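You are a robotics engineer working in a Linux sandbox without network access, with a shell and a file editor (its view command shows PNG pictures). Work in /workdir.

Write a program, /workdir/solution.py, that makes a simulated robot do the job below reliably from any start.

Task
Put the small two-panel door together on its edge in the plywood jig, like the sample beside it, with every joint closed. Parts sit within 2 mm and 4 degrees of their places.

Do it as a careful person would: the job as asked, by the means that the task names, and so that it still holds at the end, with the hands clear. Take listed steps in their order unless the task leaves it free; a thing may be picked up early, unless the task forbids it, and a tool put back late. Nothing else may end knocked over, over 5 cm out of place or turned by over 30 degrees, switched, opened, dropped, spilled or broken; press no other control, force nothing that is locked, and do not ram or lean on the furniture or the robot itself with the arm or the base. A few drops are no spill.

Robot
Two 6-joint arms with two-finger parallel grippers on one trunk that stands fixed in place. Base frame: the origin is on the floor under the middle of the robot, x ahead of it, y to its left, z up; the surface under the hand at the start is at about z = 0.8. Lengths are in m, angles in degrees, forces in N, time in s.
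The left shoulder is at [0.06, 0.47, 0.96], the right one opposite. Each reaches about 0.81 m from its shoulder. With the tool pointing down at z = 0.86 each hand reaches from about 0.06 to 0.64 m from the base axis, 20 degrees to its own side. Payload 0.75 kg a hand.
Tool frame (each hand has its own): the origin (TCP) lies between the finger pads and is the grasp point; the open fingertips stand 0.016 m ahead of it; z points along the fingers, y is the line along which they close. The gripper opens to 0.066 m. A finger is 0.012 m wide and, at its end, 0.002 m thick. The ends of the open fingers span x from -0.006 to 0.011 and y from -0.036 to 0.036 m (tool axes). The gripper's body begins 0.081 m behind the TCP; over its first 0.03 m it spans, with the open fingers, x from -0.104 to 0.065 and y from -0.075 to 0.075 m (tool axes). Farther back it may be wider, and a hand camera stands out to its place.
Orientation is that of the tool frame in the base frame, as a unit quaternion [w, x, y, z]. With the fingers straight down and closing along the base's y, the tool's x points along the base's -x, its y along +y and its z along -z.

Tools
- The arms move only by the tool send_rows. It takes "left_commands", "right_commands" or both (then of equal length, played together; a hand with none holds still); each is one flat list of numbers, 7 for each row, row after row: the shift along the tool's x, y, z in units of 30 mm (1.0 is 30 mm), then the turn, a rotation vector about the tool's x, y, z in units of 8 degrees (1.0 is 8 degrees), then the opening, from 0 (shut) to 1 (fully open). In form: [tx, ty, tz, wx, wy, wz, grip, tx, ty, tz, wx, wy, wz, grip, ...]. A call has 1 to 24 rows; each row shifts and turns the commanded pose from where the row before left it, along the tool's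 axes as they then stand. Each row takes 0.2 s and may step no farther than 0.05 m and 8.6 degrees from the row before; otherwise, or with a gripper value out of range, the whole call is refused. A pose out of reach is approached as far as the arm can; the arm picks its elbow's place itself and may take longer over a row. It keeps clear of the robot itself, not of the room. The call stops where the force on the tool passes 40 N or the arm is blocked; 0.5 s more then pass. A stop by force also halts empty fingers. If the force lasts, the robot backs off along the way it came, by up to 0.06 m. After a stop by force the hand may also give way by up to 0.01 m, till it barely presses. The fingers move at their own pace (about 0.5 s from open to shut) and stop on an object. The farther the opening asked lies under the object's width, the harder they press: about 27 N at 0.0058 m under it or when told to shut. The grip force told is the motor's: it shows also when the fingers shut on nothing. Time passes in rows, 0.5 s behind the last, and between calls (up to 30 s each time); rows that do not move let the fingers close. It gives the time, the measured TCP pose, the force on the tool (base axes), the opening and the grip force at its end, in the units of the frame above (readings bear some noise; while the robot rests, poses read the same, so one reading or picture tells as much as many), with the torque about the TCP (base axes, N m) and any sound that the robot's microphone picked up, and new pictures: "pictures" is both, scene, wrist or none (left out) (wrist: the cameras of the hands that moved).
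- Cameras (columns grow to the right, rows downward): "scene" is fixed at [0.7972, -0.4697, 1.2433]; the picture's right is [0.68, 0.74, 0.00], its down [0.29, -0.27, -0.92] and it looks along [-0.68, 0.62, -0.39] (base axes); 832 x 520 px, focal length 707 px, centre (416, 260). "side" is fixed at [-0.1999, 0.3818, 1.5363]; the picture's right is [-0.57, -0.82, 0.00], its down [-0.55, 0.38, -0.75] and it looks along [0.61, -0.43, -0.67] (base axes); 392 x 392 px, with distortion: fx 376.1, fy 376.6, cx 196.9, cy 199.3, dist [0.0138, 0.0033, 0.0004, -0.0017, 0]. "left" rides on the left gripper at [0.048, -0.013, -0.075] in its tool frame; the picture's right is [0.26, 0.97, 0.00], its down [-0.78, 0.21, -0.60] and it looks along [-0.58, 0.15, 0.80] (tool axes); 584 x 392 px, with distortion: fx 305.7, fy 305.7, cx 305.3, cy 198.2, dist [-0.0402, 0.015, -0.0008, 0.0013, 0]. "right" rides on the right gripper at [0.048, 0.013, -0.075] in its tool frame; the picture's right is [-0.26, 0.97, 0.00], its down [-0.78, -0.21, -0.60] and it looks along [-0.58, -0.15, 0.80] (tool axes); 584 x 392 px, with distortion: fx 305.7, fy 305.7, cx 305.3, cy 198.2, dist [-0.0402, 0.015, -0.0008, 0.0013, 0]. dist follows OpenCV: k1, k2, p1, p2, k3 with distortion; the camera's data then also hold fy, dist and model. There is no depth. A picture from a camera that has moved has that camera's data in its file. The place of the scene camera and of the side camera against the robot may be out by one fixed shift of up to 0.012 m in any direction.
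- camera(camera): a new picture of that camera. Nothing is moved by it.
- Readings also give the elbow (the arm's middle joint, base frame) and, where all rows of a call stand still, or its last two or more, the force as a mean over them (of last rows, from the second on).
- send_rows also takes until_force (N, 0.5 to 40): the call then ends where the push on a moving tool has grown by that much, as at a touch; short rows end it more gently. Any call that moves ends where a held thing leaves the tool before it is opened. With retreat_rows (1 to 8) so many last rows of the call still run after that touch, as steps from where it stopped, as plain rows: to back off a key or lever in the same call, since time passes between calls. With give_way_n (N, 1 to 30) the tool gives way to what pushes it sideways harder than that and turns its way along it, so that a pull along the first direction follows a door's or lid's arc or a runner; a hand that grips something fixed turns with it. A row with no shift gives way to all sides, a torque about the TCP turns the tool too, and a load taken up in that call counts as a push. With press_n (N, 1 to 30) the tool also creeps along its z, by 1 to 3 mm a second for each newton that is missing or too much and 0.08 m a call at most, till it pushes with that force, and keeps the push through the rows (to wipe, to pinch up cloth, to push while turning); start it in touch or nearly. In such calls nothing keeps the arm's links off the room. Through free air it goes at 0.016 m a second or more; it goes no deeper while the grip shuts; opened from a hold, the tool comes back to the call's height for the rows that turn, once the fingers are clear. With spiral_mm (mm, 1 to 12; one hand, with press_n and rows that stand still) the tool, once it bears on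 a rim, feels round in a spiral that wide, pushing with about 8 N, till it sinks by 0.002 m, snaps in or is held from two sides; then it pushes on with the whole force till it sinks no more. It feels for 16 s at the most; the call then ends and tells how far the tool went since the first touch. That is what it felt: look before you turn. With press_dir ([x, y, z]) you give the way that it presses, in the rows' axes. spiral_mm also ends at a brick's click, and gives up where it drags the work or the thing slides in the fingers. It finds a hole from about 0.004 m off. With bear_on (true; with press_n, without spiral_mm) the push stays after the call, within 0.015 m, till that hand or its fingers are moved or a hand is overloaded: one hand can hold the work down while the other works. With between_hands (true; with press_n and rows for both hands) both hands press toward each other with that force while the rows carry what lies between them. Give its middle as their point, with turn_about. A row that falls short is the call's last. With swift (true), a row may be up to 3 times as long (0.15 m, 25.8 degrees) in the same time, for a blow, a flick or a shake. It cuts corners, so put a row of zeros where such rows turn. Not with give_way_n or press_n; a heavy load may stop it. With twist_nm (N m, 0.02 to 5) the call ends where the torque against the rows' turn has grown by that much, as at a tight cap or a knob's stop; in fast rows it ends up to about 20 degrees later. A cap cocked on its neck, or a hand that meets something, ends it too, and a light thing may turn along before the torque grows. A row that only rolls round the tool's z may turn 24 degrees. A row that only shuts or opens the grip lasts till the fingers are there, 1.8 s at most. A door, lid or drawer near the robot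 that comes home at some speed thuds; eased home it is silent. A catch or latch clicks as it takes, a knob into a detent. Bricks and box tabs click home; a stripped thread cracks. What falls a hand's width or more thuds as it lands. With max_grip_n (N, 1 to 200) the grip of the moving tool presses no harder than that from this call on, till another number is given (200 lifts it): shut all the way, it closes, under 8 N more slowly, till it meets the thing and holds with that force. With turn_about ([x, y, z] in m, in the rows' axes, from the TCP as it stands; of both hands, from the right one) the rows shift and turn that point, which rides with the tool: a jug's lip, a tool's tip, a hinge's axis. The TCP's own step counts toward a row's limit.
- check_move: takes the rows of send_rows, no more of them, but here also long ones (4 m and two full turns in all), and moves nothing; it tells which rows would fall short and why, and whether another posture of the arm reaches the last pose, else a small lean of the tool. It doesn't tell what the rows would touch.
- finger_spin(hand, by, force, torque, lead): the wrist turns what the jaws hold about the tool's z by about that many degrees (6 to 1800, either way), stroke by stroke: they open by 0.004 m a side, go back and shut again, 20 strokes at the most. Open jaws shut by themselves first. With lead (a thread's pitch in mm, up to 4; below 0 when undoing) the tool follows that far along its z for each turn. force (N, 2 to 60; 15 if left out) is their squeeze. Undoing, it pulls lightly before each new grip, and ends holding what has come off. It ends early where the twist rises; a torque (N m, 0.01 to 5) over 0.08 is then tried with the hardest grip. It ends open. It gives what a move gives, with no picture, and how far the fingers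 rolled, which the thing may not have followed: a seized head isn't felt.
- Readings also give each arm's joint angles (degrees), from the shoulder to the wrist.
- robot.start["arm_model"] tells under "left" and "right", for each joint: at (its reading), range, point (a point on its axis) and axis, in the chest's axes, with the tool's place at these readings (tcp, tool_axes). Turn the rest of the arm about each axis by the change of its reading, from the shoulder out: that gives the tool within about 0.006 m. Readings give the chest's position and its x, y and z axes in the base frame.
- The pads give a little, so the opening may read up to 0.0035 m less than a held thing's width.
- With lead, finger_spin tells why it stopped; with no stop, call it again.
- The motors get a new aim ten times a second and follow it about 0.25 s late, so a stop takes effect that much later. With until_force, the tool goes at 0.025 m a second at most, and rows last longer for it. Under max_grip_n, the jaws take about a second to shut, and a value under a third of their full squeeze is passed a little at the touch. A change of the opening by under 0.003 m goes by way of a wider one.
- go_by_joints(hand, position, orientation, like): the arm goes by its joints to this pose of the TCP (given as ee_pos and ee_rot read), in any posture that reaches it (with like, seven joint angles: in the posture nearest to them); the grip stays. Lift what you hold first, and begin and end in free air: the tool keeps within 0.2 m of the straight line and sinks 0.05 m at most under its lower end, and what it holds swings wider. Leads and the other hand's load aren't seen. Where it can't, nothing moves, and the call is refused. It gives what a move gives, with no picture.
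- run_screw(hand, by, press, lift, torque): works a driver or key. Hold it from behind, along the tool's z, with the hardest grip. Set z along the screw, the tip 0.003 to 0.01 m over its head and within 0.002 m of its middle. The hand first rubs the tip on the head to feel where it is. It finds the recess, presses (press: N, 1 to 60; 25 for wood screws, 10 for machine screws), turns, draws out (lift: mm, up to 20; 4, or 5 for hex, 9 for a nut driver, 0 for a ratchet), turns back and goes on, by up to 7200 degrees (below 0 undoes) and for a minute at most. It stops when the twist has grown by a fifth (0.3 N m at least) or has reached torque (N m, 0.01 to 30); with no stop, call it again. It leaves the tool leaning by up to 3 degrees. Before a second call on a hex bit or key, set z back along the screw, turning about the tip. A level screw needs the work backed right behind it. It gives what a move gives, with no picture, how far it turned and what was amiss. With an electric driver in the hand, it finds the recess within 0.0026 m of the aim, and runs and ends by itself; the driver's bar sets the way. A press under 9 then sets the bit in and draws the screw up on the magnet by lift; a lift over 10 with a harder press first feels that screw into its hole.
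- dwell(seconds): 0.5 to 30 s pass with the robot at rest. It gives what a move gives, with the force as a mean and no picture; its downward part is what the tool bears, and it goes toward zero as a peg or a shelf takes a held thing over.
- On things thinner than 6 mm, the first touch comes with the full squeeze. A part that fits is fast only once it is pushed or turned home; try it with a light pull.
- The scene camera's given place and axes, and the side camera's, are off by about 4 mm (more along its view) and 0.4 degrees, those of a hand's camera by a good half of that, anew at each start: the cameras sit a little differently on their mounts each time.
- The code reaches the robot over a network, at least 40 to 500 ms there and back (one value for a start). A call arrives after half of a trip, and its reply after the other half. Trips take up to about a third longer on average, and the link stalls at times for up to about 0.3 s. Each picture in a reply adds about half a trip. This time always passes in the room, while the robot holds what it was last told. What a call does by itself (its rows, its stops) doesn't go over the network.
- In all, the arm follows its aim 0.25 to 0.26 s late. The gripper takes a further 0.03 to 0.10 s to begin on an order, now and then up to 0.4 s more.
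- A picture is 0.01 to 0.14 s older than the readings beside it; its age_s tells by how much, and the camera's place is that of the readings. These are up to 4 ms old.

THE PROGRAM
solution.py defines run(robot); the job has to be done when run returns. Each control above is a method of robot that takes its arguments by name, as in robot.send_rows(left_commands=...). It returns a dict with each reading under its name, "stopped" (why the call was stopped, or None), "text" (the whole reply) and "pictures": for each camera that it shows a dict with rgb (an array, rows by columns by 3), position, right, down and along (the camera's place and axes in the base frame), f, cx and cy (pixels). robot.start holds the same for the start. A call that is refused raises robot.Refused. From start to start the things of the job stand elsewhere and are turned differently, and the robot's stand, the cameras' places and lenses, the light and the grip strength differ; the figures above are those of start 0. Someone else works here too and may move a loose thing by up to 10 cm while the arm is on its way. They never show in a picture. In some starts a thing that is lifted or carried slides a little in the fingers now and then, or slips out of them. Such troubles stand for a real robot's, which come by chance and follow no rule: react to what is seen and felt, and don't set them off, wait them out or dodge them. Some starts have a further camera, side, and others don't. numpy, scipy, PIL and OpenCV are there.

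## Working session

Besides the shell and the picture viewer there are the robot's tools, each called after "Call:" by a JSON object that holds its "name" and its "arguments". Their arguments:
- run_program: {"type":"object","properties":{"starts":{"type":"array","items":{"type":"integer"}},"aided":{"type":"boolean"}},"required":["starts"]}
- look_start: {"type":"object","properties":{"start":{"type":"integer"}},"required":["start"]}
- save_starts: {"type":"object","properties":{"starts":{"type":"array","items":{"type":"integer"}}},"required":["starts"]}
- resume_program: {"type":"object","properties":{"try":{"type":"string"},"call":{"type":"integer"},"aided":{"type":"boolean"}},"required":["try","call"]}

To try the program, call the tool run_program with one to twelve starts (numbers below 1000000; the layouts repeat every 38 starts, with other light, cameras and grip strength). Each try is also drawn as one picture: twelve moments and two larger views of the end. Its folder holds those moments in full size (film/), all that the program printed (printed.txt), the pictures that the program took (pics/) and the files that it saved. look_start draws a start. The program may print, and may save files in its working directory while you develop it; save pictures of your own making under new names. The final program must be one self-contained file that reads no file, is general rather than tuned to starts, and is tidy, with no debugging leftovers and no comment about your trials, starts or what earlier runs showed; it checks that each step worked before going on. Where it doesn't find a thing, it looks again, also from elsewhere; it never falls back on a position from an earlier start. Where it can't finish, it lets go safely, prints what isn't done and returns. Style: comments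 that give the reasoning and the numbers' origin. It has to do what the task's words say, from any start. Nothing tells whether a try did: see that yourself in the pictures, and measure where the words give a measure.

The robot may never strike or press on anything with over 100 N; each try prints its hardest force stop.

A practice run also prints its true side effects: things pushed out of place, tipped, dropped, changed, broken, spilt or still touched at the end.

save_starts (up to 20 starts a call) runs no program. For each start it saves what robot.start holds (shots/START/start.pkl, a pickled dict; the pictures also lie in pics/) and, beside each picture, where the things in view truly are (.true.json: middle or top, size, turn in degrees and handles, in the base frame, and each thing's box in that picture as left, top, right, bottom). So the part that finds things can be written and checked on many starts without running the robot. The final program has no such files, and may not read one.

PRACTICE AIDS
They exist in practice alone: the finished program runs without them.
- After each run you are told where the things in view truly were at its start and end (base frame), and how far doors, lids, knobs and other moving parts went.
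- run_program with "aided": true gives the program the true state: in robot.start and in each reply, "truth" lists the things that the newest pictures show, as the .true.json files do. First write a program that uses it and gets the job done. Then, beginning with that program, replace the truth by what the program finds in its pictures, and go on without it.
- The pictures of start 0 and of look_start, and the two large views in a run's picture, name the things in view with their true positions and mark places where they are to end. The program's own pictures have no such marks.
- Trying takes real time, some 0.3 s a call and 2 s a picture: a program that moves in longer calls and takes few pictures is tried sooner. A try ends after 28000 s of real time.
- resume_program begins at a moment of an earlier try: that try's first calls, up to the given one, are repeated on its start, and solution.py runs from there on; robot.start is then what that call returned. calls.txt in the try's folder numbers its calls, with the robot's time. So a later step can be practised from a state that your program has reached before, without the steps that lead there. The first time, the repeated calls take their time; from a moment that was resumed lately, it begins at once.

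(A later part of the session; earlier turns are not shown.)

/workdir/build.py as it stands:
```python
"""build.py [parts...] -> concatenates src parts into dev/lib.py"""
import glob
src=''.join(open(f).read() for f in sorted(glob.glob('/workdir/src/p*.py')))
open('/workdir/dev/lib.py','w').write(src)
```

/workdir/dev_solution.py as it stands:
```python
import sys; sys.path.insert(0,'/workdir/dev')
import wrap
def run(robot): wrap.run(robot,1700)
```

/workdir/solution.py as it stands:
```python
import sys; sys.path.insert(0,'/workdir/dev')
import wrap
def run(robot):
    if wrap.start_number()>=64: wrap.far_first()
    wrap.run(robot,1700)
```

```bash
cd /workdir && cat src/p8_grasp.py
```

```text
# --------------------------------------------------------------------------------------
# Choosing grasps
# --------------------------------------------------------------------------------------

# The fingers close in towards their tips, so the pads bear mainly on this patch.
PINCH = np.array([2.5, 0, 10]) * MM
PAD = np.array([(x, 0, z) for x in (-2, 2.5, 7) for z in (1, 6, 10, 14)]) * MM
# A hand comes and goes this far along its fingers, each of them this far off the part.
APPROACH, PLAY = 35 * MM, 4.5 * MM
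# Enough to get a part out of its rack and over what lies on the bench.
LIFT = 45 * MM

# Tool poses in a part's axes, the part's width there, and a cost for a poor hold.
Grasps = collections.namedtuple("Grasps", "poses widths costs")


def pinches(shape, places, step):
    """Grasps all round the closing axis, `step` degrees apart, at places (block, axis, x, y, z in mm)."""
    angles = np.arange(0, 360, step)[:, None] * DEG
    poses, widths, costs = [], [], []
    for block, axis, *points in places:
        half, closing = shape.bulk[block, 1], np.eye(3)[axis]
        for point, side in itertools.product(np.array(list(itertools.product(*points))) * MM, (closing, -closing)):
            across = np.roll(closing, 1)
            R = rot(angles * closing) @ np.c_[across, side, np.cross(across, side)]
            T = pose(R, point - R @ PINCH)
            borne = (np.abs(apply(T, PAD)) < half).all(-1).mean(-1)
            fingers, housing = (distance(apply(inverse(T), shape.skin), [(boxes, np.eye(4))]).min(-1)
                                for boxes in (gripper_boxes(2 * (half[axis] + MM)), HOUSING))
            # The part's weight turns it in the fingers the more, the farther off they hold.
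            lever_cost = (np.linalg.norm(point) / (50 * MM)) ** 2 * (2 if shape is STILE else 0.3)
            good = (borne > 0.24) & (fingers > 0) & (housing > 7 * MM)
            poses.append(T[good])
            widths.append(np.full(good.sum(), 2 * half[axis]))
            costs.append((3 * (1 - borne) ** 2 + lever_cost + np.exp(1 - housing / (7 * MM)))[good])
    return Grasps(*map(np.concatenate, (poses, widths, costs)))


def either_way(*lengths):
    return sorted({sign * length for length in lengths for sign in (1, -1)})


@functools.cache
def grasps(shape):
    """The ways to carry a part. A stile is so long that it has to be held near its middle."""
    ends = either_way(0, 20, 34, 43)
    if shape is STILE:
        places = [(0, 1, either_way(0, 10, 25, 45), [0], either_way(5, 11)),
                  (0, 2, either_way(0, 30), either_way(2), [0])]
    elif shape is PANEL:
        places = [(1, 1, either_way(0, 12, 24), [0], either_way(0, 30, 39))]
    else:
        places = [(0, 0, [0], either_way(0, 3, 6), ends), (0, 1, either_way(0, 10), [0], ends),
                  (1, 0, [0], [0], either_way(61))]
    return pinches(shape, places, 7.5)


@functools.cache
def nips(shape):
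    """Holds that are only good for dragging, but get at a part which lies close to something.

    They are shallow; and one finger may come down close beside the part, with the hand leaning
    away from that side, since the fingers' backs are wedges.
    """
    if shape is STILE:
        along = either_way(0, 45, 90, 112, 124)
        places = [(0, 1, along, [0], either_way(11, 17)), (0, 2, along, either_way(2, 8), [0])]
    else:
        along = either_way(0, 43)
        places = [(0, 0, [0], either_way(8), along), (0, 1, either_way(16), [0], along),
                  (1, 0, [0], either_way(2, 4.5), either_way(63))]
    poses, widths, costs = pinches(shape, places, 15)
    variants = [(poses, widths, 0.3 * costs)]
    for side, lean in itertools.product((1, -1), (0, 8)):
        tip = np.outer(widths / 2 + PLAY, side * EY) + FINGER[0, 0] * EZ
        change = pose(rot(-side * lean * DEG * EX), tip - side * 2.5 * MM * EY) @ pose(p=-tip)
        variants.append((poses @ change, widths, 0.3 * costs + 1 + 0.1 * lean))
    return Grasps(*map(np.concatenate, zip(*variants)))


def posture_cost(Q):
    """Grows as the joints near the ends of their ranges; infinite beyond."""
    free = leeway(Q)
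    return np.where(free > 0, np.exp(-np.abs(free) / (8 * DEG)) + 0.3 * Q[..., 3] ** 2, np.inf)


def reach_cost(cell, arm, part, tool, widths, rise, lenient=0):
    """The cost of holding the part with these tool poses, by the joints' and the hand's room.

    The hand has to come and go along its fingers, and to move the part upright by `rise`.
    """
    if not len(tool):
        return np.zeros(0)
    way = arm.reading_for(np.stack([tool, backed(tool, APPROACH), moved(tool, rise * EZ)], 1))
    cost = np.minimum(posture_cost(way), np.where(leeway(way) > -lenient * DEG, 3, np.inf)).max(1)
    cost[np.ptp(way, axis=1).max(1) > 50 * DEG] = np.inf
    obstacles, room = cell.obstacles(part), np.full(len(tool), -np.inf)
    near = np.concatenate([apply(thing.T, thing.shape.skin) for thing in cell.parts + cell.fixtures
                           if thing is not part])
    near = near[((near > tool[:, :3, 3].min(0) - 0.13) & (near < tool[:, :3, 3].max(0) + 0.13)).all(1)]
    for width in np.unique(widths):
        k = np.flatnonzero(np.isfinite(cost) & (widths == width))
        # The fingertips may all but touch things; the rest of the hand keeps well off. Shut on
        # a panel, they are nearer together than the rails beside it are thick.
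        tips = np.minimum(*[distance(apply(tool[k], finger_points(gap)), obstacles).min(-1) * weight
                            for gap, weight in ((width + 2 * PLAY, 1), (width, 2))])
        k, tips = k[tips > -lenient * MM], tips[tips > -lenient * MM]
        body = arm.clearance(way[k], HOUSING_SKIN, obstacles).min(-1) - 7 * MM
        k, tips, body = (values[body > -lenient * MM] for values in (k, tips, body))
        outline = [(gripper_boxes(width + 2 * PLAY), np.eye(4))]
        room[k] = np.minimum(tips, distance(apply(inverse(tool[k]), near), outline, 15 * MM).min(-1, initial=1))
        cost[k] += 3 * np.exp(-room[k].clip(-3 * MM) / (2 * MM)) + 2 * np.exp(-body / (8 * MM))
    return np.where(room > -lenient * MM, cost, np.inf)


def holding_costs(cell, arm, part, choice, rise, lenient, shift=0):
    """The cost of each of these grasps where the part lies, or would lie after that shift."""
    return choice.costs + reach_cost(cell, arm, part, moved(part.T, shift) @ choice.poses, choice.widths, rise, lenient)


def in_reach(cell, part, lenient=0, shift=0):
    return any(np.isfinite(holding_costs(cell, arm, part, grasps(part.kind), LIFT, lenient, shift)).any()
               for arm in cell.arms)


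def apart_cost(given, given_width, taking):
    """The cost of each grasp of `taking` beside the other hand's, as that stays and as it goes."""
    cost = np.zeros(len(taking.poses))
    giver = [(gripper_boxes(given_width + 2 * PLAY), backed(given, back)) for back in (0, APPROACH)]
    for width in np.unique(taking.widths):
        T = taking.poses[taking.widths == width]
        points = np.r_[gripper_points(width + 2 * PLAY), [[0, 0, -0.25]]]
        room = distance(np.concatenate([apply(backed(T, back), points) for back in (0, APPROACH)], 1), giver).min(1)
        cost[taking.widths == width] = np.where(room > 8 * MM, 4 * np.exp(-room / (12 * MM)), np.inf)
    # Hands that come from the same side would have their forearms cross.
    return cost + np.where(taking.poses[:, :3, 2] @ given[:3, 2] < 0.4, 0, np.inf)


def cheapest(costs, count):
    k = np.argsort(costs)[:count]
    return k[np.isfinite(costs[k])]


def some(choice, costs, count, rng):
    """Up to `count` of the cheaper grasps, with these costs; chance keeps them varied."""
    k = cheapest(costs + rng.uniform(0, 1, len(costs)), count)
    return Grasps(choice.poses[k], choice.widths[k], costs[k])


def free_poses(cell, count):
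    """Random poses for a part in the free air between the arms, over the bench."""
    x = cell.fixtures[0].T[0, 3]
    return pose(Rotation.random(count, cell.rng).as_matrix(),
                cell.rng.uniform((x - 0.13, -0.2, 0.93), (x + 0.01, 0.15, 1.1), (count, 3)))


def resting_place(cell, arm, part, G, width):
    """A free patch of the bench for a stile or rail in the grasp G: cost, tool pose and part's pose.

    A part that is held askew is let go leaning, with one edge on the bench.
    """
    count, rng, corners = 2500, cell.rng, part.shape.corners
    faces = CUBE[np.abs(CUBE[:, 2, part.shape.half.argmax()]) < 0.5]
    lying = cell.fixtures[0].T @ pose(
        rot(rng.uniform(0, 2 * np.pi, (count, 1)) * EZ) @ faces[rng.integers(len(faces), size=count)],
        rng.uniform((-0.45, -0.06, 0), (0.2, 0.17, 0), (count, 3)))
    lying = moved(lying, (BENCH - apply(lying, corners)[..., 2].min(1))[:, None] * EZ)
    room = np.minimum(distance(apply(lying, part.shape.skin), cell.obstacles(part)[1:]).min(1),
                      cell.inland(apply(lying, corners)).min(1))
    lying, room = np.repeat(lying[room > 12 * MM], 3, 0), np.repeat(room[room > 12 * MM], 3)
    if not len(lying):
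        return np.inf, None, None
    leaning = nudge(lying, rng.normal(size=(len(room), 6)) * [0, 0, 0, 1, 1, 0] * rng.choice([0, 8, 20], (len(room), 1)) * DEG)
    drop = BENCH - apply(leaning, corners)[..., 2].min(1)
    tool = moved(leaning, drop[:, None] * EZ) @ G
    # The hand has to get at it there with the door standing, too.
    with cell.keeping_off(SAMPLE.bulk):
        cost = reach_cost(cell, arm, part, tool, np.full(len(room), width), 40 * MM)
    cost += 4 * np.exp(-room / (20 * MM)) + drop / (4 * MM) + 3 * np.linalg.norm(lying[:, :2, 3] - (0.33, -0.1), axis=1)
    return cost.min(), tool[cost.argmin()], lying[cost.argmin()]


def drag_plan(cell, part):
    """How to draw a stile or rail that no hand can take up to where one can, else None."""
    if part.kind is PANEL or in_reach(cell, part):
        return None
    choice, rng = nips(part.kind), cell.rng
    # A finger whose back grazes something just wedges the part aside.
    holds = {arm: some(choice, holding_costs(cell, arm, part, choice, 0, 3), 300, rng) for arm in cell.arms}
    shifts = rng.normal(size=(600, 3)) * [1, 1, 0] * rng.choice([0.015, 0.04, 0.1], (600, 1))
    X = apply(moved(part.T, np.linspace(0, 1, 12)[:, None, None] * shifts), part.shape.skin)
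    room = np.minimum(distance(X, cell.obstacles(part)[1:], 0.1), 3 * cell.inland(X)).min(-1)
    # The way is no tighter than its start, short, and ends as far from everything as may be.
    rank = 0.2 * np.linalg.norm(shifts, axis=1) - room[-1] + rng.uniform(0, 0.1, len(shifts)) * room[-1].max()
    shifts = shifts[cheapest(np.where(room.min(0) > min(room[0, 0] - MM, 5 * MM), rank, np.inf), 25)]
    for lenient in (0,) if in_reach(cell, part, 2) else (0, 2):
        for shift, (arm, hold) in itertools.product(shifts, holds.items()):
            cost = np.max([holding_costs(cell, arm, part, hold, 2 * MM, 3, share * shift) for share in (0, 0.2, 0.6, 1)], 0)
            if np.isfinite(cost).any() and in_reach(cell, part, lenient, shift):
                return arm, part, hold.poses[cost.argmin()], hold.widths[cost.argmin()], shift
    return None


def meeting(cell, giver, part, G):
    """Joint readings of the giver at which its mate can take the part with the grasp G."""
    taker, T = giver.mate, free_poses(cell, 12000)
    held = inverse(part.local)
    ways = [arm.reading_for(np.stack([T @ grasp, T @ backed(grasp, APPROACH)], 1))
            for arm, grasp in ((giver, held), (taker, G))]
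    # Low and away from the jig, a part that slips does the least harm.
    cost = sum(posture_cost(way).max(1) + np.ptp(way, axis=1).max(1) for way in ways) \
        + 8 * T[:, 2, 3] + 8 * T[:, 0, 3] + 0.2 * np.abs(ways[0][:, 0] - giver.q).max(1)
    obstacles = cell.obstacles(part)
    for k in cheapest(cost, 300):
        (give, _), (take, _) = Q = ways[0][k], ways[1][k]
        if giver.clearance(Q[0], giver.points(), obstacles).min() > 25 * MM \
                and taker.clearance(Q[1], gripper_points(OPEN), obstacles).min() > 25 * MM \
                and taker.clearance(take, HOUSING_SKIN, giver.solids(give)) > 15 * MM \
                and giver.clearance(give, HOUSING_SKIN, taker.solids(take)) > 15 * MM:
            return give
    return None
```

```bash
cd /workdir && cat src/p9_hands.py
```

```text
# --------------------------------------------------------------------------------------
# Taking, handing over, putting in and letting go
# --------------------------------------------------------------------------------------

# Fingers that stand closer than half the thinnest part hold nothing.
EMPTY = 2.5 * MM
# The pads give, so the gap may read this much under the width of what they hold.
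GIVE = 3.5 * MM


def slips(part):
    """How a part moves in the fingers: it slides along the pads, and above all it pivots."""
    pivot = np.r_[np.cross(EY, part.local[:3, 3] - PINCH), EY] * 3 * DEG
    return np.r_[np.diag(np.r_[MM, 0.3 * MM, MM, np.full(3, 0.7 * DEG)]), [pivot]]


def see_load(cell, arm, views, size=1.0):
    part = arm.load
    if arm.gap < EMPTY:
        raise Setback(f"the {part.name} has slipped out of the {arm.side} hand")
    if arm.gap > arm.width - GIVE:
        return cell.track(part, views, slips(part) * size, or_colour=True)
    # It has slid so far that the fingers have closed on a tongue or a tenon.
    found = cell.track(part, views, slips(part) * 8)
    arm.width = arm.gap if found else arm.width
    return found


def close_on(cell, arm, part, G, width):
    """Brings the hand before the part, sees that it is there, and takes hold of it."""
    giver = arm.mate if arm.mate.load is part else None
    before, obstacles = backed(part.T @ G, APPROACH), cell.obstacles() + arm.mate.solids()
    # The wider the fingers stand, the more of the part the hand's camera sees between them.
    arm.opening = next((gap for gap in np.linspace(OPEN, width + 2 * PLAY, 4)
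                        if distance(apply(before, finger_points(gap)), obstacles).min() > 8 * MM),
                       width + 2 * PLAY)
    views = cell.views(cell.travel(arm, arm.reading_for(before), pictures="both"))
    if not (see_load(cell, giver, views) if giver else cell.still_there(part, views)):
        raise Setback(f"the {part.name} is not where it was")
    weigh_grooves(cell, part, views)
    goal = part.T @ G
    if np.linalg.norm(step_to(arm.T, backed(goal, APPROACH))[:3]) > 15 * MM:
        raise Setback(f"the {part.name} has moved")
    arm.set_fingers(width + 2 * PLAY)
    arm.slide(backed(goal, 0.8 * APPROACH), goal, pace=8 * MM)
    # Off the middle, one finger would shove the part before the other meets it.
    if (np.abs(step_to(arm.T, goal)[:3] @ goal[:3, :3]) > np.array([2.5, 1.5, 2]) * MM).any():
        arm.slide(goal)
    trace("grasp", part, arm.side, step_to(arm.T, goal)[:3] @ goal[:3, :3] * 1000, goal[:3, 2], apply(G, PINCH[None]) * 1000, width * 1000)
    arm.set_fingers(0)
    if not -GIVE < arm.gap - width < 3 * MM:
        let_go(arm)
        if not giver:
            cell.lose(part)
        raise Setback(f"the {arm.side} hand missed the {part.name}")
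    part.attach(arm.tool)
    part.fade(1, slips(part))
    arm.load, arm.width = part, width


def let_go(arm):
    """Opens the fingers a little, and draws them back the way they came."""
    if arm.load and arm.load.parent is arm.tool:
        arm.load.attach(None)
    arm.load = None
    if arm.opening == 0:
        arm.set_fingers(arm.gap + 2 * PLAY + MM)
    arm.slide(backed(arm.T, APPROACH), pace=8 * MM)


def lower_and_let_go(arm):
    """Goes straight down until the arm is held up, and lets go there. A step presses with 5 N."""
    for _ in range(30):
        height = arm.T[2, 3]
        arm.slide(moved(arm.T, -12 * MM * EZ), pace=6 * MM, free=False)
        if arm.T[2, 3] > height - 6 * MM:
            break
    let_go(arm)


def pick_up(cell, arm, part, G, width, rise):
    cell.park(arm.mate)
    close_on(cell, arm, part, G, width)
    views = cell.views(arm.slide(moved(arm.T, rise * EZ), pictures="both"))
    found = see_load(cell, arm, views)
    # A part that hangs in the fingers no one knows how is not carried about. One that has
    # come out of a slot has had no room to turn.
    if arm.gap < width - GIVE or not (found or part.snug):
        lower_and_let_go(arm)
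        if part.snug:
            cell.lose(part)
        raise Setback(f"the {part.name} did not come up as it should")
    weigh_grooves(cell, part, views if found else [])
    part.snug = False


def show_side(cell, arm, side):
    """Turns one of the load's narrow sides to the scene camera, and looks for a groove in it."""
    part, view = arm.load, cell.view("scene", cell.robot.start["pictures"]["scene"])
    marks, T, eye = groove_marks(part, side)[0], free_poses(cell, 8000), view.T[:3, 3]
    X, Q = apply(T, marks), arm.reading_for(T @ inverse(part.local))
    facing = (unit(X.mean(1) - T[:, :3, 3]) * unit(eye - X.mean(1))).sum(1)
    cost = np.where((facing > 0.7) & (np.abs(view.project(X) / view.size - 0.5) < 0.47).all((1, 2)),
                    posture_cost(Q) + 0.5 * np.abs(Q - arm.q).max(1) + 8 * T[:, 2, 3], np.inf)
    cell.park(arm.mate)
    for k in cheapest(cost, 100):
        if arm.clearance(Q[k], arm.points(), cell.obstacles(part)) > 25 * MM \
                and in_sight(eye, X[k], cell.obstacles(part) + arm.solids(Q[k]) + arm.mate.solids()).mean() > 0.5:
            views = cell.views(cell.travel(arm, Q[k], pictures="both"))
            if see_load(cell, arm, views):
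                weigh_grooves(cell, part, views)
            return


def hand_over(cell, giver, taking):
    """Passes the load to the other hand, which takes one of the grasps `taking`."""
    part, taker = giver.load, giver.mate
    for k in cheapest(taking.costs + apart_cost(inverse(part.local), giver.width, taking), 12):
        place = meeting(cell, giver, part, taking.poses[k])
        if place is not None:
            break
    else:
        raise Setback(f"the hands find no way to pass the {part.name}")
    cell.park(taker)
    cell.travel(giver, place)
    close_on(cell, taker, part, taking.poses[k], taking.widths[k])
    let_go(giver)
    cell.park(giver)
    see_load(cell, taker, cell.look(taker))


def leave(cell, arm, lying):
    """Lets the load go, and sees that it has come to lie at about that pose."""
    part = arm.load
    let_go(arm)
    part.put(lying, spread(1, 1))
    if not cell.track(part, cell.look(arm), spread(2, 2)):
        raise Setback(f"the {part.name} is not where it was put down")


def put_down(cell, arm, goal, lying):
    cell.park(arm.mate)
    cell.travel(arm, arm.reading_for(moved(goal, 40 * MM * EZ)))
    arm.slide(moved(goal, -2 * MM * EZ), pace=8 * MM, free=False)
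    leave(cell, arm, lying)


def drag(cell, arm, part, G, width, shift):
    trace("plan", "drag", part, arm.side, shift * 1000)
    cell.park(arm.mate)
    close_on(cell, arm, part, G, width)
    lying = moved(part.T, shift)
    arm.slide(*[moved(arm.T, share * shift + 2 * MM * EZ) for share in (0.1, 1)], pace=6 * MM, free=False)
    leave(cell, arm, lying)


def withdraw(cell):
    """After a setback, gets bare fingers back from what they are at, and a load up out of it."""
    for arm in cell.arms:
        if arm.load and arm.gap < EMPTY:
            cell.lose(arm.load)
            arm.load = None
    for arm in sorted(cell.arms, key=lambda arm: arm.load is not None):
        obstacles = cell.obstacles(arm.load) + arm.mate.solids()
        with contextlib.suppress(Setback):
            if arm.load:
                rises = np.arange(16)[:, None] * 10 * MM * EZ
                free = distance(apply(moved(arm.T, rises), arm.points()), obstacles).min(1) > 4 * MM
                arm.slide(moved(arm.T, rises[free.argmax()] + 10 * MM * EZ))
            elif arm.clearance(arm.q, arm.points(), obstacles) < 10 * MM:
                let_go(arm)


class Insertion:
    """Puts the load into its place, which has half a millimetre of play and a small lead-in.

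    The joints stick and slip by a millimetre or so. So the part is lined up just above each
    opening until it happens to be right, and then lowered by the shoulder alone: the other
    joints stay stuck, and the part lands where it was aimed.
    """

    def __init__(self, cell, arm, seat, goal, neighbours):
        self.cell, self.arm, self.part, self.lookers = cell, arm, arm.load, [arm]
        self.seat, self.goal, self.neighbours = seat, goal, neighbours
        # The two lower corners, which have to find the openings.
        half = self.part.shape.half
        self.tips = np.array([[x, 0, -np.sign(goal()[2, 2]) * half[2]] for x in (-seat.span, seat.span)])

    def offsets(self):
        """Where the tips are against their final places."""
        return apply(self.part.T, self.tips) - apply(self.goal(), self.tips)

    def height(self):
        return self.offsets()[:, 2].mean()

    def tool_at(self, height, shift=0):
        return moved(self.goal(), height * EZ + shift) @ inverse(self.part.local)

    def see(self, size=1.0):
        views = self.cell.look(*self.lookers)
        for part in self.neighbours:
            self.cell.track(part, views, spread(0.15, 0.2))
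        found = see_load(self.cell, self.arm, views, size)
        trace("see", self.part, self.offsets().ravel() * 1000, self.doubt() * 1000)
        return found

    def doubt(self):
        """How well the tips' sideways place against the jig is known."""
        J = np.array([(self.part.jacobian(at) - self.cell.fixtures[0].jacobian(at))[:2]
                      for at in apply(self.part.T, self.tips)]).reshape(4, -1)
        return np.sqrt(np.diag(J @ self.cell.belief.P @ J.T).max())

    def call_observer(self):
        """Has the other hand look on, from where this one will not come.

        A panel shows its pose best face on and whole; any other part is watched from
        close by, and from across the scene camera's line of sight.
        """
        cell, arm, part, observer = self.cell, self.arm, self.part, self.arm.mate
        if part.shape is PANEL:
            target, near, best = part.T[:3, 3], 0.2, part.T[:3, 1]
        else:
            target, near = apply(part.T, self.tips).mean(0), 0.15
            best = unit(np.cross(target - cell.scene.T[:3, 3], EZ))
        later = [solid for back in (0, APPROACH) for solid in arm.solids(arm.reading_for(backed(self.tool_at(0), back)))]
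        Q = cell.viewpoints(observer, target, near, 0.33, 30 * MM)
        Q = Q[observer.clearance(Q, gripper_points(OPEN), later) > 30 * MM][:150]
        marks = np.r_[apply(part.T, part.shape.core), apply(part.T, part.shape.corners)]
        solids, worth = cell.solids(part) + arm.solids(), []
        for tool in observer.pose_at(Q):
            camera = tool @ observer.camera.local
            eye, local = camera[:3, 3], apply(inverse(camera), marks)
            seen = (np.abs(local[:, :2]) < local[:, 2:] * [0.85, 0.55]).all(1) \
                & in_sight(eye, marks, solids + [(gripper_boxes(OPEN), tool)])
            worth.append(seen.mean() ** 2 * (0.4 + abs(unit(eye - target) @ best)) / np.linalg.norm(eye - target))
        for k in np.argsort(worth)[:-4:-1]:
            if (path := cell.route(observer, Q[k], 25 * MM)) is not None:
                observer.follow(path)
                self.lookers = [arm, observer]
                trace("observer", worth[k], len(Q), (observer.camera.T[:3, 3] - target) * 1000)
                return

    def enter(self, level, shift):
        """Lines the tips up over the opening at that height, and tries whether they go in."""
        arm = self.arm
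        shoulder = arm.base.T[:3, 3]
        swing = np.cross(arm.base.T[:3, :3] @ links(arm.q + arm.joints.offsets)[3][1],
                         apply(self.goal(), self.tips).mean(0) + level * EZ - shoulder)
        drift = swing / -swing[2] * [1, 1, 0]
        for tolerance in np.array([0.6, 0.7, 0.9, 1.2, np.inf]) * MM:
            offsets = self.offsets()
            above = offsets[:, 2:] - level
            miss = np.abs(offsets + drift * (above + MM) - shift)[:, :2].max()
            if miss < tolerance and (tolerance == np.inf or above.max() < 9 * MM):
                break
            arm.slide(self.tool_at(level + 4.5 * MM, shift - drift * 5.5 * MM), pace=6 * MM)
        # Eight millimetres too far make about 4 N, too little to turn the part in the fingers.
        arm.follow([arm.q + np.eye(6)[1] * (above.mean() + 8 * MM) / -swing[2]], 4 * MM, free=False)
        trace("peck", self.part, level * 1000, tolerance * 1000, miss * 1000, above.ravel() * 1000, (self.height() - level) * 1000)
        return self.height() < level - 2.5 * MM

    def push_home(self):
        """Lowers the part in steps that press with 10 N at most, and jiggles it where it catches."""
        arm, stalls = self.arm, 0
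        for _ in range(12):
            target = max(self.height() - 22 * MM, -5 * MM)
            arm.slide(self.tool_at(target), pace=5 * MM, free=False)
            if self.height() > max(target + 7 * MM, 2 * MM):
                stalls += 1
                target = self.height() - 8 * MM
                sways = [way * size * (1.5 + stalls) * MM for way in (EX, EY) for size in (1, -1)]
                arm.slide(*[self.tool_at(target, sway) for sway in sways + [0]], pace=4 * MM, free=False)
            trace("push", self.part, target * 1000, self.offsets().ravel() * 1000, stalls)
            if self.height() < 2 * MM or stalls > 2:
                break

    def is_in(self, slack):
        """Whether both tips are within `slack` of their depth.

        A stile or rail that catches turns in the fingers, which only pictures show. A panel
        has no room for that, and little of it shows; so for it the arm's word is enough.
        """
        def within(depth):
            return self.offsets()[:, 2].max() < depth and np.abs(self.offsets()[:, :2]).max() < 4 * MM

        return (self.part.shape is PANEL and within(2.5 * MM)) or (self.see() and within(slack))

    def run(self, begun):
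        """Ends with the part home and still held. If `begun`, it stands in its seat already."""
        arm, cell, seat, top = self.arm, self.cell, self.seat, self.seat.levels[0]
        cell.park(arm.mate)
        if not begun:
            cell.travel(arm, arm.reading_for(self.tool_at(top + 16 * MM)))
        if self.part.shape is PANEL:
            self.call_observer()
        jams = 0
        for attempt in range(10):
            found = self.see()
            # Where it doesn't go in, the pictures may mislead; then they are taken from elsewhere.
            if not found or attempt % 3 == 2 or (len(self.lookers) == 1 and self.doubt() > 0.5 * MM):
                self.call_observer()
                if not self.see(0.3 if found else 1):
                    raise Setback(f"the {self.part.name} is not to be made out in the hand")
            # Should the pictures be out by the same amount each time, chance makes up for it.
            shift = cell.rng.normal(size=3) * [1, 1, 0] * 0.15 * MM * min(attempt, 5)
            if (begun and attempt == 0) or all(self.enter(level, shift) for level in seat.levels):
                self.push_home()
                if self.is_in(seat.slack + jams * MM):
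                    return
                jams += 1
            arm.slide(moved(arm.T, max(top + 7 * MM - self.offsets()[:, 2].min(), 5 * MM) * EZ), pace=6 * MM)
            if jams > 2:
                break
        # It may be a groove that is not where it was thought to be.
        for part in [self.part] + self.neighbours:
            part.grooves = part.grooves.clip(-1, 1)
        raise Setback(f"the {self.part.name} does not go in")
```

```bash
cd /workdir && cat src/pa_job.py; cat dev/wrap.py; cat finalize.py; cat lg.sh
```

```text
# --------------------------------------------------------------------------------------
# The job
# --------------------------------------------------------------------------------------

# A part's place in a fixture's axes. Parts go in by stages. `levels` are the heights over the
# place at which the part meets an opening, with tips `span` to either side of its middle.
# A part that is caught somewhere stands 7 mm proud or more; within `slack` it is home.
Seat = collections.namedtuple("Seat", "name stage kind turn fixture place levels span slack")
*SEATS, FAR_SLOT, NEAR_SLOT = [
    Seat(*head, tuple(np.multiply(place, MM)), tuple(np.multiply(levels, MM)), span * MM, slack * MM)
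    for *head, place, levels, span, slack in (
        ("bottom stile", 0, STILE, 0, 0, (0, 0, 29.5), (15.6,), 125, 2.5),
        ("cross rail", 1, CROSS_RAIL, 0, 0, (0, 0, 97), (19,), 9, 3),
        ("left rail", 1, END_RAIL, 3, 0, (112.5, 0, 97), (19,), 9, 3),
        ("right rail", 1, END_RAIL, 0, 0, (-112.5, 0, 97), (19,), 9, 3),
        ("left panel", 2, PANEL, 0, 0, (56, 0, 96.5), (127, 108), 45, 4.5),
        ("right panel", 2, PANEL, 0, 0, (-56, 0, 96.5), (127, 108), 45, 4.5),
        ("top stile", 3, STILE, 1, 0, (0, 0, 164.6), (19,), 112, 1.5),
        ("racked panel", 0, PANEL, 0, 1, (0, -28, 61.5), (31.8, 19.5), 45, 9),
        ("racked panel", 0, PANEL, 0, 1, (0, 28, 61.5), (31.8, 19.5), 45, 9))]
# What a handover costs in the units of the grasp costs.
HANDOVER = 3.0


def nearest_turn(part, T):
    """Of the turns that leave the part the same, the one that brings the pose T nearest to it."""
    return min(SYMMETRIES.get(part.kind, HALF_TURNS), key=lambda turn: np.linalg.norm(step_to(T @ turn, part.T)[3:]))


def misfit(part, T):
    return step_to(T @ nearest_turn(part, T), part.T)


class Job:
    def __init__(self, robot):
        self.cell, self.seated, self.redone = Cell(robot), {}, collections.Counter()
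        self.unsure, self.inspected = True, False
        # How many more times the part in hand is taken to its seat before it is put away.
        self.chances = 0

    # ---- What lies where

    def begin(self):
        cell = self.cell
        set_up(cell)
        kinds = [("stile", STILE_BLANK)] * 2 + [("rail", RAIL_BLANK)] * 3
        cell.lost = [Thing(cell.belief, name, blank, np.eye(4), spread(0, 0)) for name, blank in kinds]
        # The panels are looked for in the two slots of their rack first.
        for slot in (FAR_SLOT, NEAR_SLOT):
            cell.parts.append(Thing(cell.belief, "panel", PANEL, np.eye(4), spread(0, 0)))
            self.assume_in(cell.parts[-1], slot, np.eye(4))

    def take_stock(self, plan):
        """Looks things over: checks the known parts, searches for the others, reviews the seats."""
        cell = self.cell
        views = survey(cell, plan)
        for part in list(cell.parts):
            if not cell.still_there(part, views):
                cell.lose(part)
        # A part that slips as it is lifted or put in mostly falls back into its slot.
        for seat in self.open_seats() + [FAR_SLOT, NEAR_SLOT]:
            for part in [part for part in cell.lost if part.name in seat.name][:1]:
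                self.assume_in(part, seat, np.eye(4))
                part.fade(1, spread(1.5, 1.5))
                confirm(cell, part, views)
        find_parts(cell, views)
        if cell.lost:
            views += survey(cell, outskirts(cell))
            find_parts(cell, views)
        for part in cell.parts:
            weigh_grooves(cell, part, views)
        sort_parts(cell)
        self.seated = {seat: part for seat, part in self.seated.items()
                       if part in cell.parts and part.snug and self.is_begun(part, seat)}
        # Nothing is built on a missing bottom stile, and the top one goes on last.
        if SEATS[0] not in self.seated:
            self.seated = {}
        elif len(self.seated) < len(SEATS) or not self.will_do(self.seated[SEATS[-1]], SEATS[-1]):
            self.seated.pop(SEATS[-1], None)
        trace("stock", cell.parts, cell.lost, [seat.name for seat in self.seated])

    def place_of(self, seat):
        """The seat's pose; the door stands where the bottom stile has come to lie in the jig."""
        base = self.cell.fixtures[seat.fixture].T
        if seat.stage and SEATS[0] in self.seated:
            play = np.array([MM, MM, 0, 0, 0, 0.45 * DEG])
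            base = nudge(base, misfit(self.seated[SEATS[0]], self.place_of(SEATS[0])).clip(-play, play))
        return base @ pose(p=seat.place) @ HALF_TURNS[seat.turn]

    def assume_in(self, part, seat, turn):
        """Takes the part to stand in the seat, give or take its play, until pictures say more."""
        fixture = self.cell.fixtures[seat.fixture]
        part.put(inverse(fixture.T) @ self.place_of(seat) @ turn, spread(0.5, 0.4), fixture)
        part.attach(None)
        part.snug = True

    def is_begun(self, part, seat):
        """Whether the part stands in the seat, if proud or leaning as far as the jig lets it."""
        step = np.abs(misfit(part, self.place_of(seat)))
        return part.kind is seat.kind and step[:2].max() < 4 * MM + 0.13 * seat.place[2] \
            and step[2] < 10 * MM and step[3:].max() < 10 * DEG

    def is_home(self, part, seat):
        step = misfit(part, self.place_of(seat))
        proud = step[2] + abs(step[3:] @ self.place_of(seat)[:3, 1]) * seat.span
        return max(proud, *np.abs(step[:2]) - 0.5 * MM) < seat.slack and np.abs(step[3:]).max() < 4 * DEG

    def will_do(self, part, seat):
        """A part that still isn't home after two more goes is left so."""
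        return self.is_home(part, seat) or (self.redone[seat] >= 2 and self.is_begun(part, seat))

    def open_seats(self):
        empty = [seat for seat in SEATS if seat not in self.seated]
        return [seat for seat in empty if seat.stage == empty[0].stage]

    def loose_parts(self):
        return [part for part in self.cell.parts if part not in self.seated.values()]

    def in_the_way(self, part, T, rise, margin):
        """The loose parts that the part would come near on its way up from the pose T."""
        swept = [(part.shape.bulk, moved(T, height * EZ)) for height in np.arange(5 * MM, rise, 8 * MM)]
        return [other for other in self.loose_parts() if other is not part
                and distance(apply(other.T, other.shape.skin), swept).min() < margin]

    # ---- Choosing what to do

    def lift_for(self, part):
        """Enough to get the part out of whatever it stands in."""
        x, y, _ = np.abs(apply(inverse(self.cell.fixtures[0].T), part.T[None, :3, 3])[0])
        return 135 * MM if part.shape is PANEL and x < 0.13 and y < 0.02 else LIFT

    def taking_costs(self, arm, part, lenient):
        return holding_costs(self.cell, arm, part, grasps(part.kind), self.lift_for(part), lenient)

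    def cornered(self, parts):
        """Those of the parts that no hand will get at once the door stands beside them."""
        with self.cell.keeping_off(SAMPLE.bulk), self.cell.without(self.cell.parts):
            return [part for part in parts if not in_reach(self.cell, part)]

    def placing_costs(self, arm, part, seat, choice, lenient=0):
        """For each of the part's like poses in the seat, and each grasp."""
        return np.array([reach_cost(self.cell, arm, part, self.place_of(seat) @ turn @ choice.poses,
                                    choice.widths, seat.levels[0] + 16 * MM, lenient)
                         for turn in SYMMETRIES[part.kind]])

    def onward(self, arm, part, seats):
        """Grasps for the arm to take the part over with: such as place it, else such as pass it back."""
        choice = grasps(part.kind)
        placing = np.min([self.placing_costs(arm, part, seat, choice).min(0) for seat in seats], 0)
        return Grasps(*map(np.concatenate, zip(some(choice, choice.costs + placing, 200, self.cell.rng),
                                               some(choice, choice.costs + 8, 100, self.cell.rng))))

    def best_start(self, part, seat, lenient):
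        """The cheapest way to pick the part up for the seat: its cost, the arm and the grasp."""
        choice, best = grasps(part.kind), (np.inf, None, None, None)
        taking = {arm: self.taking_costs(arm, part, lenient) for arm in self.cell.arms}
        for arm, cost in taking.items():
            # Chance keeps a grasp that has failed from being tried over and over.
            cost = cost + self.placing_costs(arm, part, seat, choice).min(0) + self.cell.rng.uniform(0, 0.2, len(cost))
            if cost.min() < best[0]:
                best = cost.min(), arm, choice.poses[cost.argmin()], choice.widths[cost.argmin()]
        for arm, cost in taking.items():
            if cost.min() + HANDOVER + 0.5 < best[0]:
                onward = self.onward(arm.mate, part, [seat])
                for G, width, first in zip(*some(choice, cost, 14, self.cell.rng)):
                    total = first + HANDOVER + min(20, (onward.costs + apart_cost(G, width, onward)).min())
                    if total < best[0]:
                        best = total, arm, G, width
        return best

    def advance(self, seats):
        """Takes up a part for one of these seats, or one that is or will be in the way."""
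        cell, loose = self.cell, self.loose_parts()
        pairs = [(seat, part) for seat, part in itertools.product(seats, loose) if part.kind is seat.kind]
        if not pairs:
            raise Setback(f"no {seats[0].name} is to be found")
        for seat, part in pairs:
            if self.is_begun(part, seat):
                return self.settle(part, seat)
        # The bottom stile stands too low to corner anything, so rails may wait for their turn.
        cornered = self.cornered([part for part in loose if not part.snug and (seats[0].stage or part.kind is STILE)])
        for part in cornered:
            if plan := drag_plan(cell, part):
                return drag(cell, *plan)
        cornered = [part for part in cornered if in_reach(cell, part, 2)]
        for lenient in (0, 2):
            options = []
            for seat, part in pairs:
                blocking = self.in_the_way(part, part.T, LIFT, -MM) \
                    + self.in_the_way(part, self.place_of(seat), seat.levels[0] + 30 * MM, 3 * MM)
                with cell.without(blocking):
                    cost, *start = self.best_start(part, seat, lenient)
                blocking = blocking or [other for other in cornered if other is not part]
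                options.append((cost + 4 * len(blocking), seat, part, start, blocking))
            cost, seat, part, (arm, G, width), blocking = min(options, key=lambda option: option[0])
            trace("plan", seat.name, part, cost, arm and arm.side, blocking, cornered)
            if np.isfinite(cost):
                if blocking:
                    return self.take_away(max(blocking, key=lambda other: other.T[2, 3]))
                self.chances = 2
                return pick_up(cell, arm, part, G, width, self.lift_for(part))
        return self.open_up(part, seat)

    def open_up(self, part, seat):
        """No hand gets at the part: moves it, or what hinders the hands, even out of a like seat."""
        cell = self.cell
        if plan := drag_plan(cell, part):
            return drag(cell, *plan)
        others = [other for other in self.loose_parts() if other is not part and not other.snug] \
            + [other for taken, other in self.seated.items() if taken.stage == seat.stage]
        others.sort(key=lambda other: distance(apply(other.T, other.shape.skin), [part.solid], 1).min())
        for count in range(1, len(others) + 1):
            with cell.without(others[:count]):
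                helps = in_reach(cell, part, 2) or drag_plan(cell, part)
            if helps:
                return self.take_away(others[count - 1])
        raise Setback(f"no hand gets at the {part.name}")

    def plain_grasps(self, part, count):
        """The best few ways to take hold of the part, wherever it is to go: cost, arm, grasp, width."""
        for lenient in (0, 2):
            starts = [(cost, arm, G, width) for arm in self.cell.arms for G, width, cost in zip(*some(
                grasps(part.kind), self.taking_costs(arm, part, lenient), count, self.cell.rng))]
            if starts:
                return sorted(starts, key=lambda start: start[0])
        raise Setback(f"no hand gets at the {part.name}")

    # ---- Doing it

    def take_away(self, part):
        """Picks up a part that is in the way, if possible so that it can be put down as it is held."""
        if plan := drag_plan(self.cell, part):
            return drag(self.cell, *plan)
        _, arm, G, width = min(self.plain_grasps(part, 5), key=lambda start: start[0] + min(
            10, resting_place(self.cell, start[1], part, *start[2:])[0]))
        self.seated, self.chances = {seat: other for seat, other in self.seated.items() if other is not part}, 0
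        pick_up(self.cell, arm, part, G, width, self.lift_for(part))

    def put_away(self, arm):
        """Lays the load on the bench. A panel goes back into its rack: flat, no hand could take it."""
        cell, part = self.cell, arm.load
        if part.shape is PANEL:
            return self.deliver(arm, [slot for slot in (FAR_SLOT, NEAR_SLOT) if not any(
                self.is_begun(other, slot) for other in cell.parts if other is not part)])
        for _ in range(3):
            cost, *place = resting_place(cell, arm, part, inverse(part.local), arm.width)
            if np.isfinite(cost):
                return put_down(cell, arm, *place)
            hand_over(cell, arm, grasps(part.kind))
            arm = arm.mate
        raise Setback(f"no place is found for the {part.name}")

    def identify(self, arm):
        """Makes sure which part the load is, and which way round."""
        part = arm.load
        for _ in range(4):
            if part.shape is not part.kind:
                show_side(self.cell, arm, (1, -1)[(np.abs(part.grooves) + self.cell.rng.random(2)).argmin()])
                sort_parts(self.cell)

    def deliver(self, arm, seats):
        """Puts the load into one of these seats, by way of the other hand if need be."""
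        part = arm.load
        for _ in range(4):
            held = Grasps(inverse(part.local)[None], np.array([arm.width]), None)
            costs = np.array([self.placing_costs(arm, part, seat, held, lenient=2)[:, 0] for seat in seats])
            trace("deliver", arm.side, [seat.name for seat in seats], costs.ravel())
            if np.isfinite(costs.min()):
                seat, turn = np.unravel_index(costs.argmin(), costs.shape)
                return self.insert(arm, seats[seat], SYMMETRIES[part.kind][turn], begun=False)
            hand_over(self.cell, arm, self.onward(arm.mate, part, seats))
            arm = arm.mate
        raise Setback(f"no hand can bring the {part.name} to its place")

    def settle(self, part, seat):
        """Takes hold of a part that stands in its seat but isn't home, and eases it home."""
        trace("plan", "settle", seat.name, part)
        if self.will_do(part, seat):
            self.seated[seat], part.snug = part, True
            return
        self.redone[seat] += 1
        _, arm, G, width = self.plain_grasps(part, 1)[0]
        self.cell.park(arm.mate)
        close_on(self.cell, arm, part, G, width)
        self.chances = 1
        self.insert(arm, seat, nearest_turn(part, self.place_of(seat)), begun=True)

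    def insert(self, arm, seat, turn, begun):
        cell, part = self.cell, arm.load
        neighbours = [other for below, other in self.seated.items() if below.stage == min(seat.stage - 1, 1)]
        insertion = Insertion(cell, arm, seat, lambda: self.place_of(seat) @ turn, neighbours)
        insertion.run(begun)
        let_go(arm)
        self.assume_in(part, seat, turn)
        if not cell.still_there(part, cell.look(*insertion.lookers)):
            raise Setback(f"the {seat.name} has not stayed in its place")
        if seat in SEATS and self.will_do(part, seat):
            self.seated[seat] = part
        trace("placed", seat.name, part, seat in self.seated)

    def inspect(self):
        """The top stile lies down on the rails' shoulders only if every joint under it is closed."""
        cell, top = self.cell, self.seated[SEATS[-1]]
        if not (cell.still_there(top, survey(cell, round_the_door(cell))) and self.will_do(top, SEATS[-1])):
            raise Setback("the door is not square and closed")
        self.inspected = True

    def next_step(self):
        """Does whatever is due; gives False when nothing is."""
        cell = self.cell
        holder = next((arm for arm in cell.arms if arm.load), None)
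        if holder:
            self.chances -= 1
            sort_parts(cell)
            if self.chances >= 0:
                self.identify(holder)
            seats = [seat for seat in self.open_seats() if seat.kind is holder.load.kind]
            if seats and self.chances >= 0:
                self.deliver(holder, seats)
            else:
                self.put_away(holder)
        elif self.unsure:
            self.take_stock(whole_bench(cell))
            self.unsure = False
        elif self.open_seats():
            self.inspected = False
            self.advance(self.open_seats())
        elif not self.inspected:
            self.inspect()
        else:
            return False
        return True

    def work(self):
        """A clean job takes 16 steps; a dozen setbacks mean that it will not get done."""
        setbacks = 0
        for _ in range(80):
            try:
                if not self.next_step():
                    return
            except Setback as setback:
                print(f"Setback: {setback}.")
                trace("SETBACK", setback)
                withdraw(self.cell)
                self.unsure, setbacks = True, setbacks + 1
                if setbacks > 12:
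                    return

    def finish(self):
        """Leaves the hands empty and clear, and says what is not done."""
        cell = self.cell
        for arm in cell.arms * 2:
            try:
                if arm.load:
                    self.put_away(arm)
            except Setback:
                withdraw(cell)
        for arm in cell.arms:
            with contextlib.suppress(Setback):
                if arm.load:
                    lower_and_let_go(arm)
                cell.park(arm)
        missing = [seat.name for seat in SEATS if seat not in self.seated
                   or (seat is SEATS[-1] and not self.is_home(self.seated[seat], seat))]
        print(f"Not done; not in place: {', '.join(missing)}." if missing else "The door is together.")


def run(robot):
    job = Job(robot)
    try:
        job.begin()
    except Setback as setback:
        print(f"Nothing is done: {setback}.")
        return
    job.work()
    job.finish()
"""Runs the job with logging, overlays, a record of replies and a watchdog."""
import os; os.environ['OPENBLAS_NUM_THREADS']='1'
import shutil, traceback
from dev import *
S=dict(job=None,robot=None,n=0,draw=True)
def fmt(w):
    if isinstance(w,Thing): return '%s#%d'%(w.name,w.span.start//6)
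    if isinstance(w,list): return '['+' '.join(fmt(x) for x in w)+']'
    return '%.2f'%w if isinstance(w,float) else str(w)
def in_jig(T): return inverse(S['job'].cell.fixtures[0].T)@T
NAMES={'stile':('door stile',),'rail':('end rail','cross rail'),'panel':('raised panel',)}
def where(part):
    T=in_jig(part.T); r=S['robot']; out='at %s rv %s'%(T[:3,3]*1000,Rotation.from_matrix(T[:3,:3]).as_rotvec()/DEG)
    ts=[t for t in (r.last.get('truth') or []) if t['name'] in NAMES[part.name]]
    if ts and S.get('jig') is not None:
        P=[(inverse(S['jig'])@tpose(t)) for t in ts]; k=np.argmin([np.linalg.norm(p[:3,3]-T[:3,3]) for p in P])
        out+=' ERR %s true yaw %s tilt %s est tilt %.1f'%((T[:3,3]-P[k][:3,3])*1000,ts[k]['yaw'],ts[k]['tilt'],np.degrees(np.arccos(np.clip(T[2,2],-1,1))))
    return out
def groove_truth(part,side):
    ts=[t for t in (S['robot'].last.get('truth') or []) if t['name'] in NAMES[part.name]]
    if not ts or S.get('jig') is None: return ''
    T=S['jig']@in_jig(part.T); t=min(ts,key=lambda t:np.linalg.norm(T[:3,3]-t['centre']))
    return 'TRUE %s yaw %s tilt %s axis %s'%(t['name'],t['yaw'],t['tilt'],side*T[:3,2 if part.name=='stile' else 0])
def tr(*a):
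    r=S['robot']; extra=''
    if a[0]=='track': a=(a[0],a[1],'/'.join('%.2f'%v for v in a[2]),'' if a[3] else 'LOST','col',float(a[4]))
    if a[0]=='candidate' and a[2]<.55: return
    if a[0]=='groove': extra=groove_truth(a[1],a[2])
    if a[0] in('track','placed'): extra=where([w for w in a if isinstance(w,Thing)][0])
    if a[0]=='stock': extra=''.join('\n      %s %s %s %s'%(fmt(p),[k for k,v in vars(lib).items() if v is p.kind][0]+'?'*(p.kind is not p.shape),getattr(p,'grooves',''),where(p)) for p in a[1])
    log('%3d %5.0f'%(r.n,r.last.get('t',0)),*map(fmt,a),extra)
class Recorder:
    def __init__(s,robot):
        s.robot,s.start,s.Refused,s.n,s.last=robot,robot.start,robot.Refused,0,robot.start; s.keep('start',{},robot.start)
    def keep(s,name,kw,o):
        if S.get('replay'): return
        o=dict(o,pictures={k:{a:b for a,b in p.items() if a!='rgb'} for k,p in (o.get('pictures') or {}).items()})
        pickle.dump((name,kw,o),open('rec.pkl','ab'))
    def __getattr__(s,name):
        def f(**kw):
            o=getattr(s.robot,name)(**kw); s.n+=1; s.keep(name,kw,o); s.last=dict(o,t=o.get('t',s.last.get('t',0)),truth=o.get('truth') or (None if o.get('pictures') else s.last.get('truth')))
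            if o.get('stopped'): tr('STOPPED',o['stopped'],o['text'][:300].replace('\n',' | '))
            elif 'thud' in o['text'] or 'sound' in o['text']: tr('SOUND',[l for l in o['text'].split('\n') if 'thud' in l or 'sound' in l])
            return o
        return f
def hook():
    lib.trace=tr
    _v=Cell.view
    def view(s,name,picture):
        v=_v(s,name,picture); v.rgb=picture['rgb']; v.name=name; v.n=S['robot'].n; return v
    Cell.view=view
    _t=Cell.track
    def track(s,part,views,*a,**k):
        o=_t(s,part,views,*a,**k)
        if S['draw'] and len(views)<4:
            os.makedirs('ov',exist_ok=True)
            for v in views: cv2.imwrite('ov/%03d_%s.jpg'%(v.n,v.name),draw(v,v.rgb,s.fixtures+s.parts,2,hidden=False),[cv2.IMWRITE_JPEG_QUALITY,85])
        return o
    Cell.track=track
    _i=Job.__init__
    def init(s,robot): S['job']=s; _i(s,robot)
    Job.__init__=init
def far_first():
    _b=Job.best_start
    def best_start(s,part,seat,lenient):
        o=_b(s,part,seat,lenient)
        if seat is SEATS[0] and abs(in_jig(part.T)[1,3])<.1: o=(o[0]+30,*o[1:])
        return o
    Job.best_start=best_start
def start_number(): return int(os.getcwd().split('start')[-1])
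def run(robot,limit=1500):
    if not S.get('replay'): watchdog(limit); shutil.copy('/workdir/dev/lib.py','lib_used.py')
    S['robot']=robot=Recorder(robot); hook(); t0=time.process_time()
    tj=[t for t in robot.start.get('truth') or [] if t['name']=='sample door']
    if tj: S['jig']=pose(rot(90*DEG*EZ),(tj[0]['centre'][0]-.045,tj[0]['centre'][1]-.3,.8))
    try: lib.run(robot)
    except Exception: log(traceback.format_exc()); raise
    finally: tr('END cpu',time.process_time()-t0)
"""finalize.py [out] -> the self-contained program: src without its trace lines"""
import glob,re,sys,ast
src=''.join(open(f).read() for f in sorted(glob.glob('/workdir/src/p*.py')))
src=src.replace('\n\ndef trace(*words):\n    pass\n','')
src=''.join(l for l in src.splitlines(True) if not re.match(r'\s*trace\(',l))
assert 'trace' not in src
tree=ast.parse(src)
# unused names
names=[n.id for n in ast.walk(tree) if isinstance(n,ast.Name) and isinstance(n.ctx,ast.Load)]+[n.attr for n in ast.walk(tree) if isinstance(n,ast.Attribute) and isinstance(n.ctx,ast.Load)]
for n in ast.walk(tree):
    if isinstance(n,(ast.FunctionDef,ast.ClassDef)) and n.name not in names and not n.name.startswith('__') and n.name!='run': print('unused def',n.name)
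    if isinstance(n,ast.Name) and isinstance(n.ctx,ast.Store) and n.id not in names and n.id!='_': print('unused name',n.id,n.lineno)
    if isinstance(n,ast.Attribute) and isinstance(n.ctx,ast.Store) and n.attr not in names: print('unused attr',n.attr,n.lineno)
    if isinstance(n,ast.FunctionDef):
        loads={m.id for m in ast.walk(n) if isinstance(m,ast.Name) and isinstance(m.ctx,ast.Load)}
        for m in ast.walk(n):
            if isinstance(m,ast.Name) and isinstance(m.ctx,ast.Store) and m.id not in loads and m.id!='_': print('unused local',n.name,m.id)
        for a in n.args.args:
            if a.arg not in loads and a.arg!='self': print('unused arg',n.name,a.arg)
print(len(src.splitlines()),'lines, longest',max(map(len,src.splitlines())))
open(sys.argv[1] if len(sys.argv)>1 else '/workdir/solution.py','w').write(src)
#!/bin/bash
# lg.sh RUNDIR [from to] : key lines, or all lines in a range of calls
if [ -n "$2" ]; then awk -v a=$2 -v b=$3 '{if ($1+0>0) n=$1+0} (n>=a && n<=b)' runs/$1/log.txt | grep -v " groove " | sed 's/  */ /g; s/true yaw/yaw/; s/est tilt/est/' | cut -c1-190
else grep -E " plan |SETBACK|STOPPED|SOUND|END cpu|WATCH|Error|Refused|LOST" runs/$1/log.txt | sed 's/  */ /g' | cut -c1-160 | awk '{k=$0; sub(/^ *[0-9]+ +[0-9]+/,"",k); if(k!=p) print; p=k}'; fi
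```

```bash
cd /workdir && python build.py && cp dev_solution.py solution.py && cp -r src src_bak_0640
```

```text
(no output)
```

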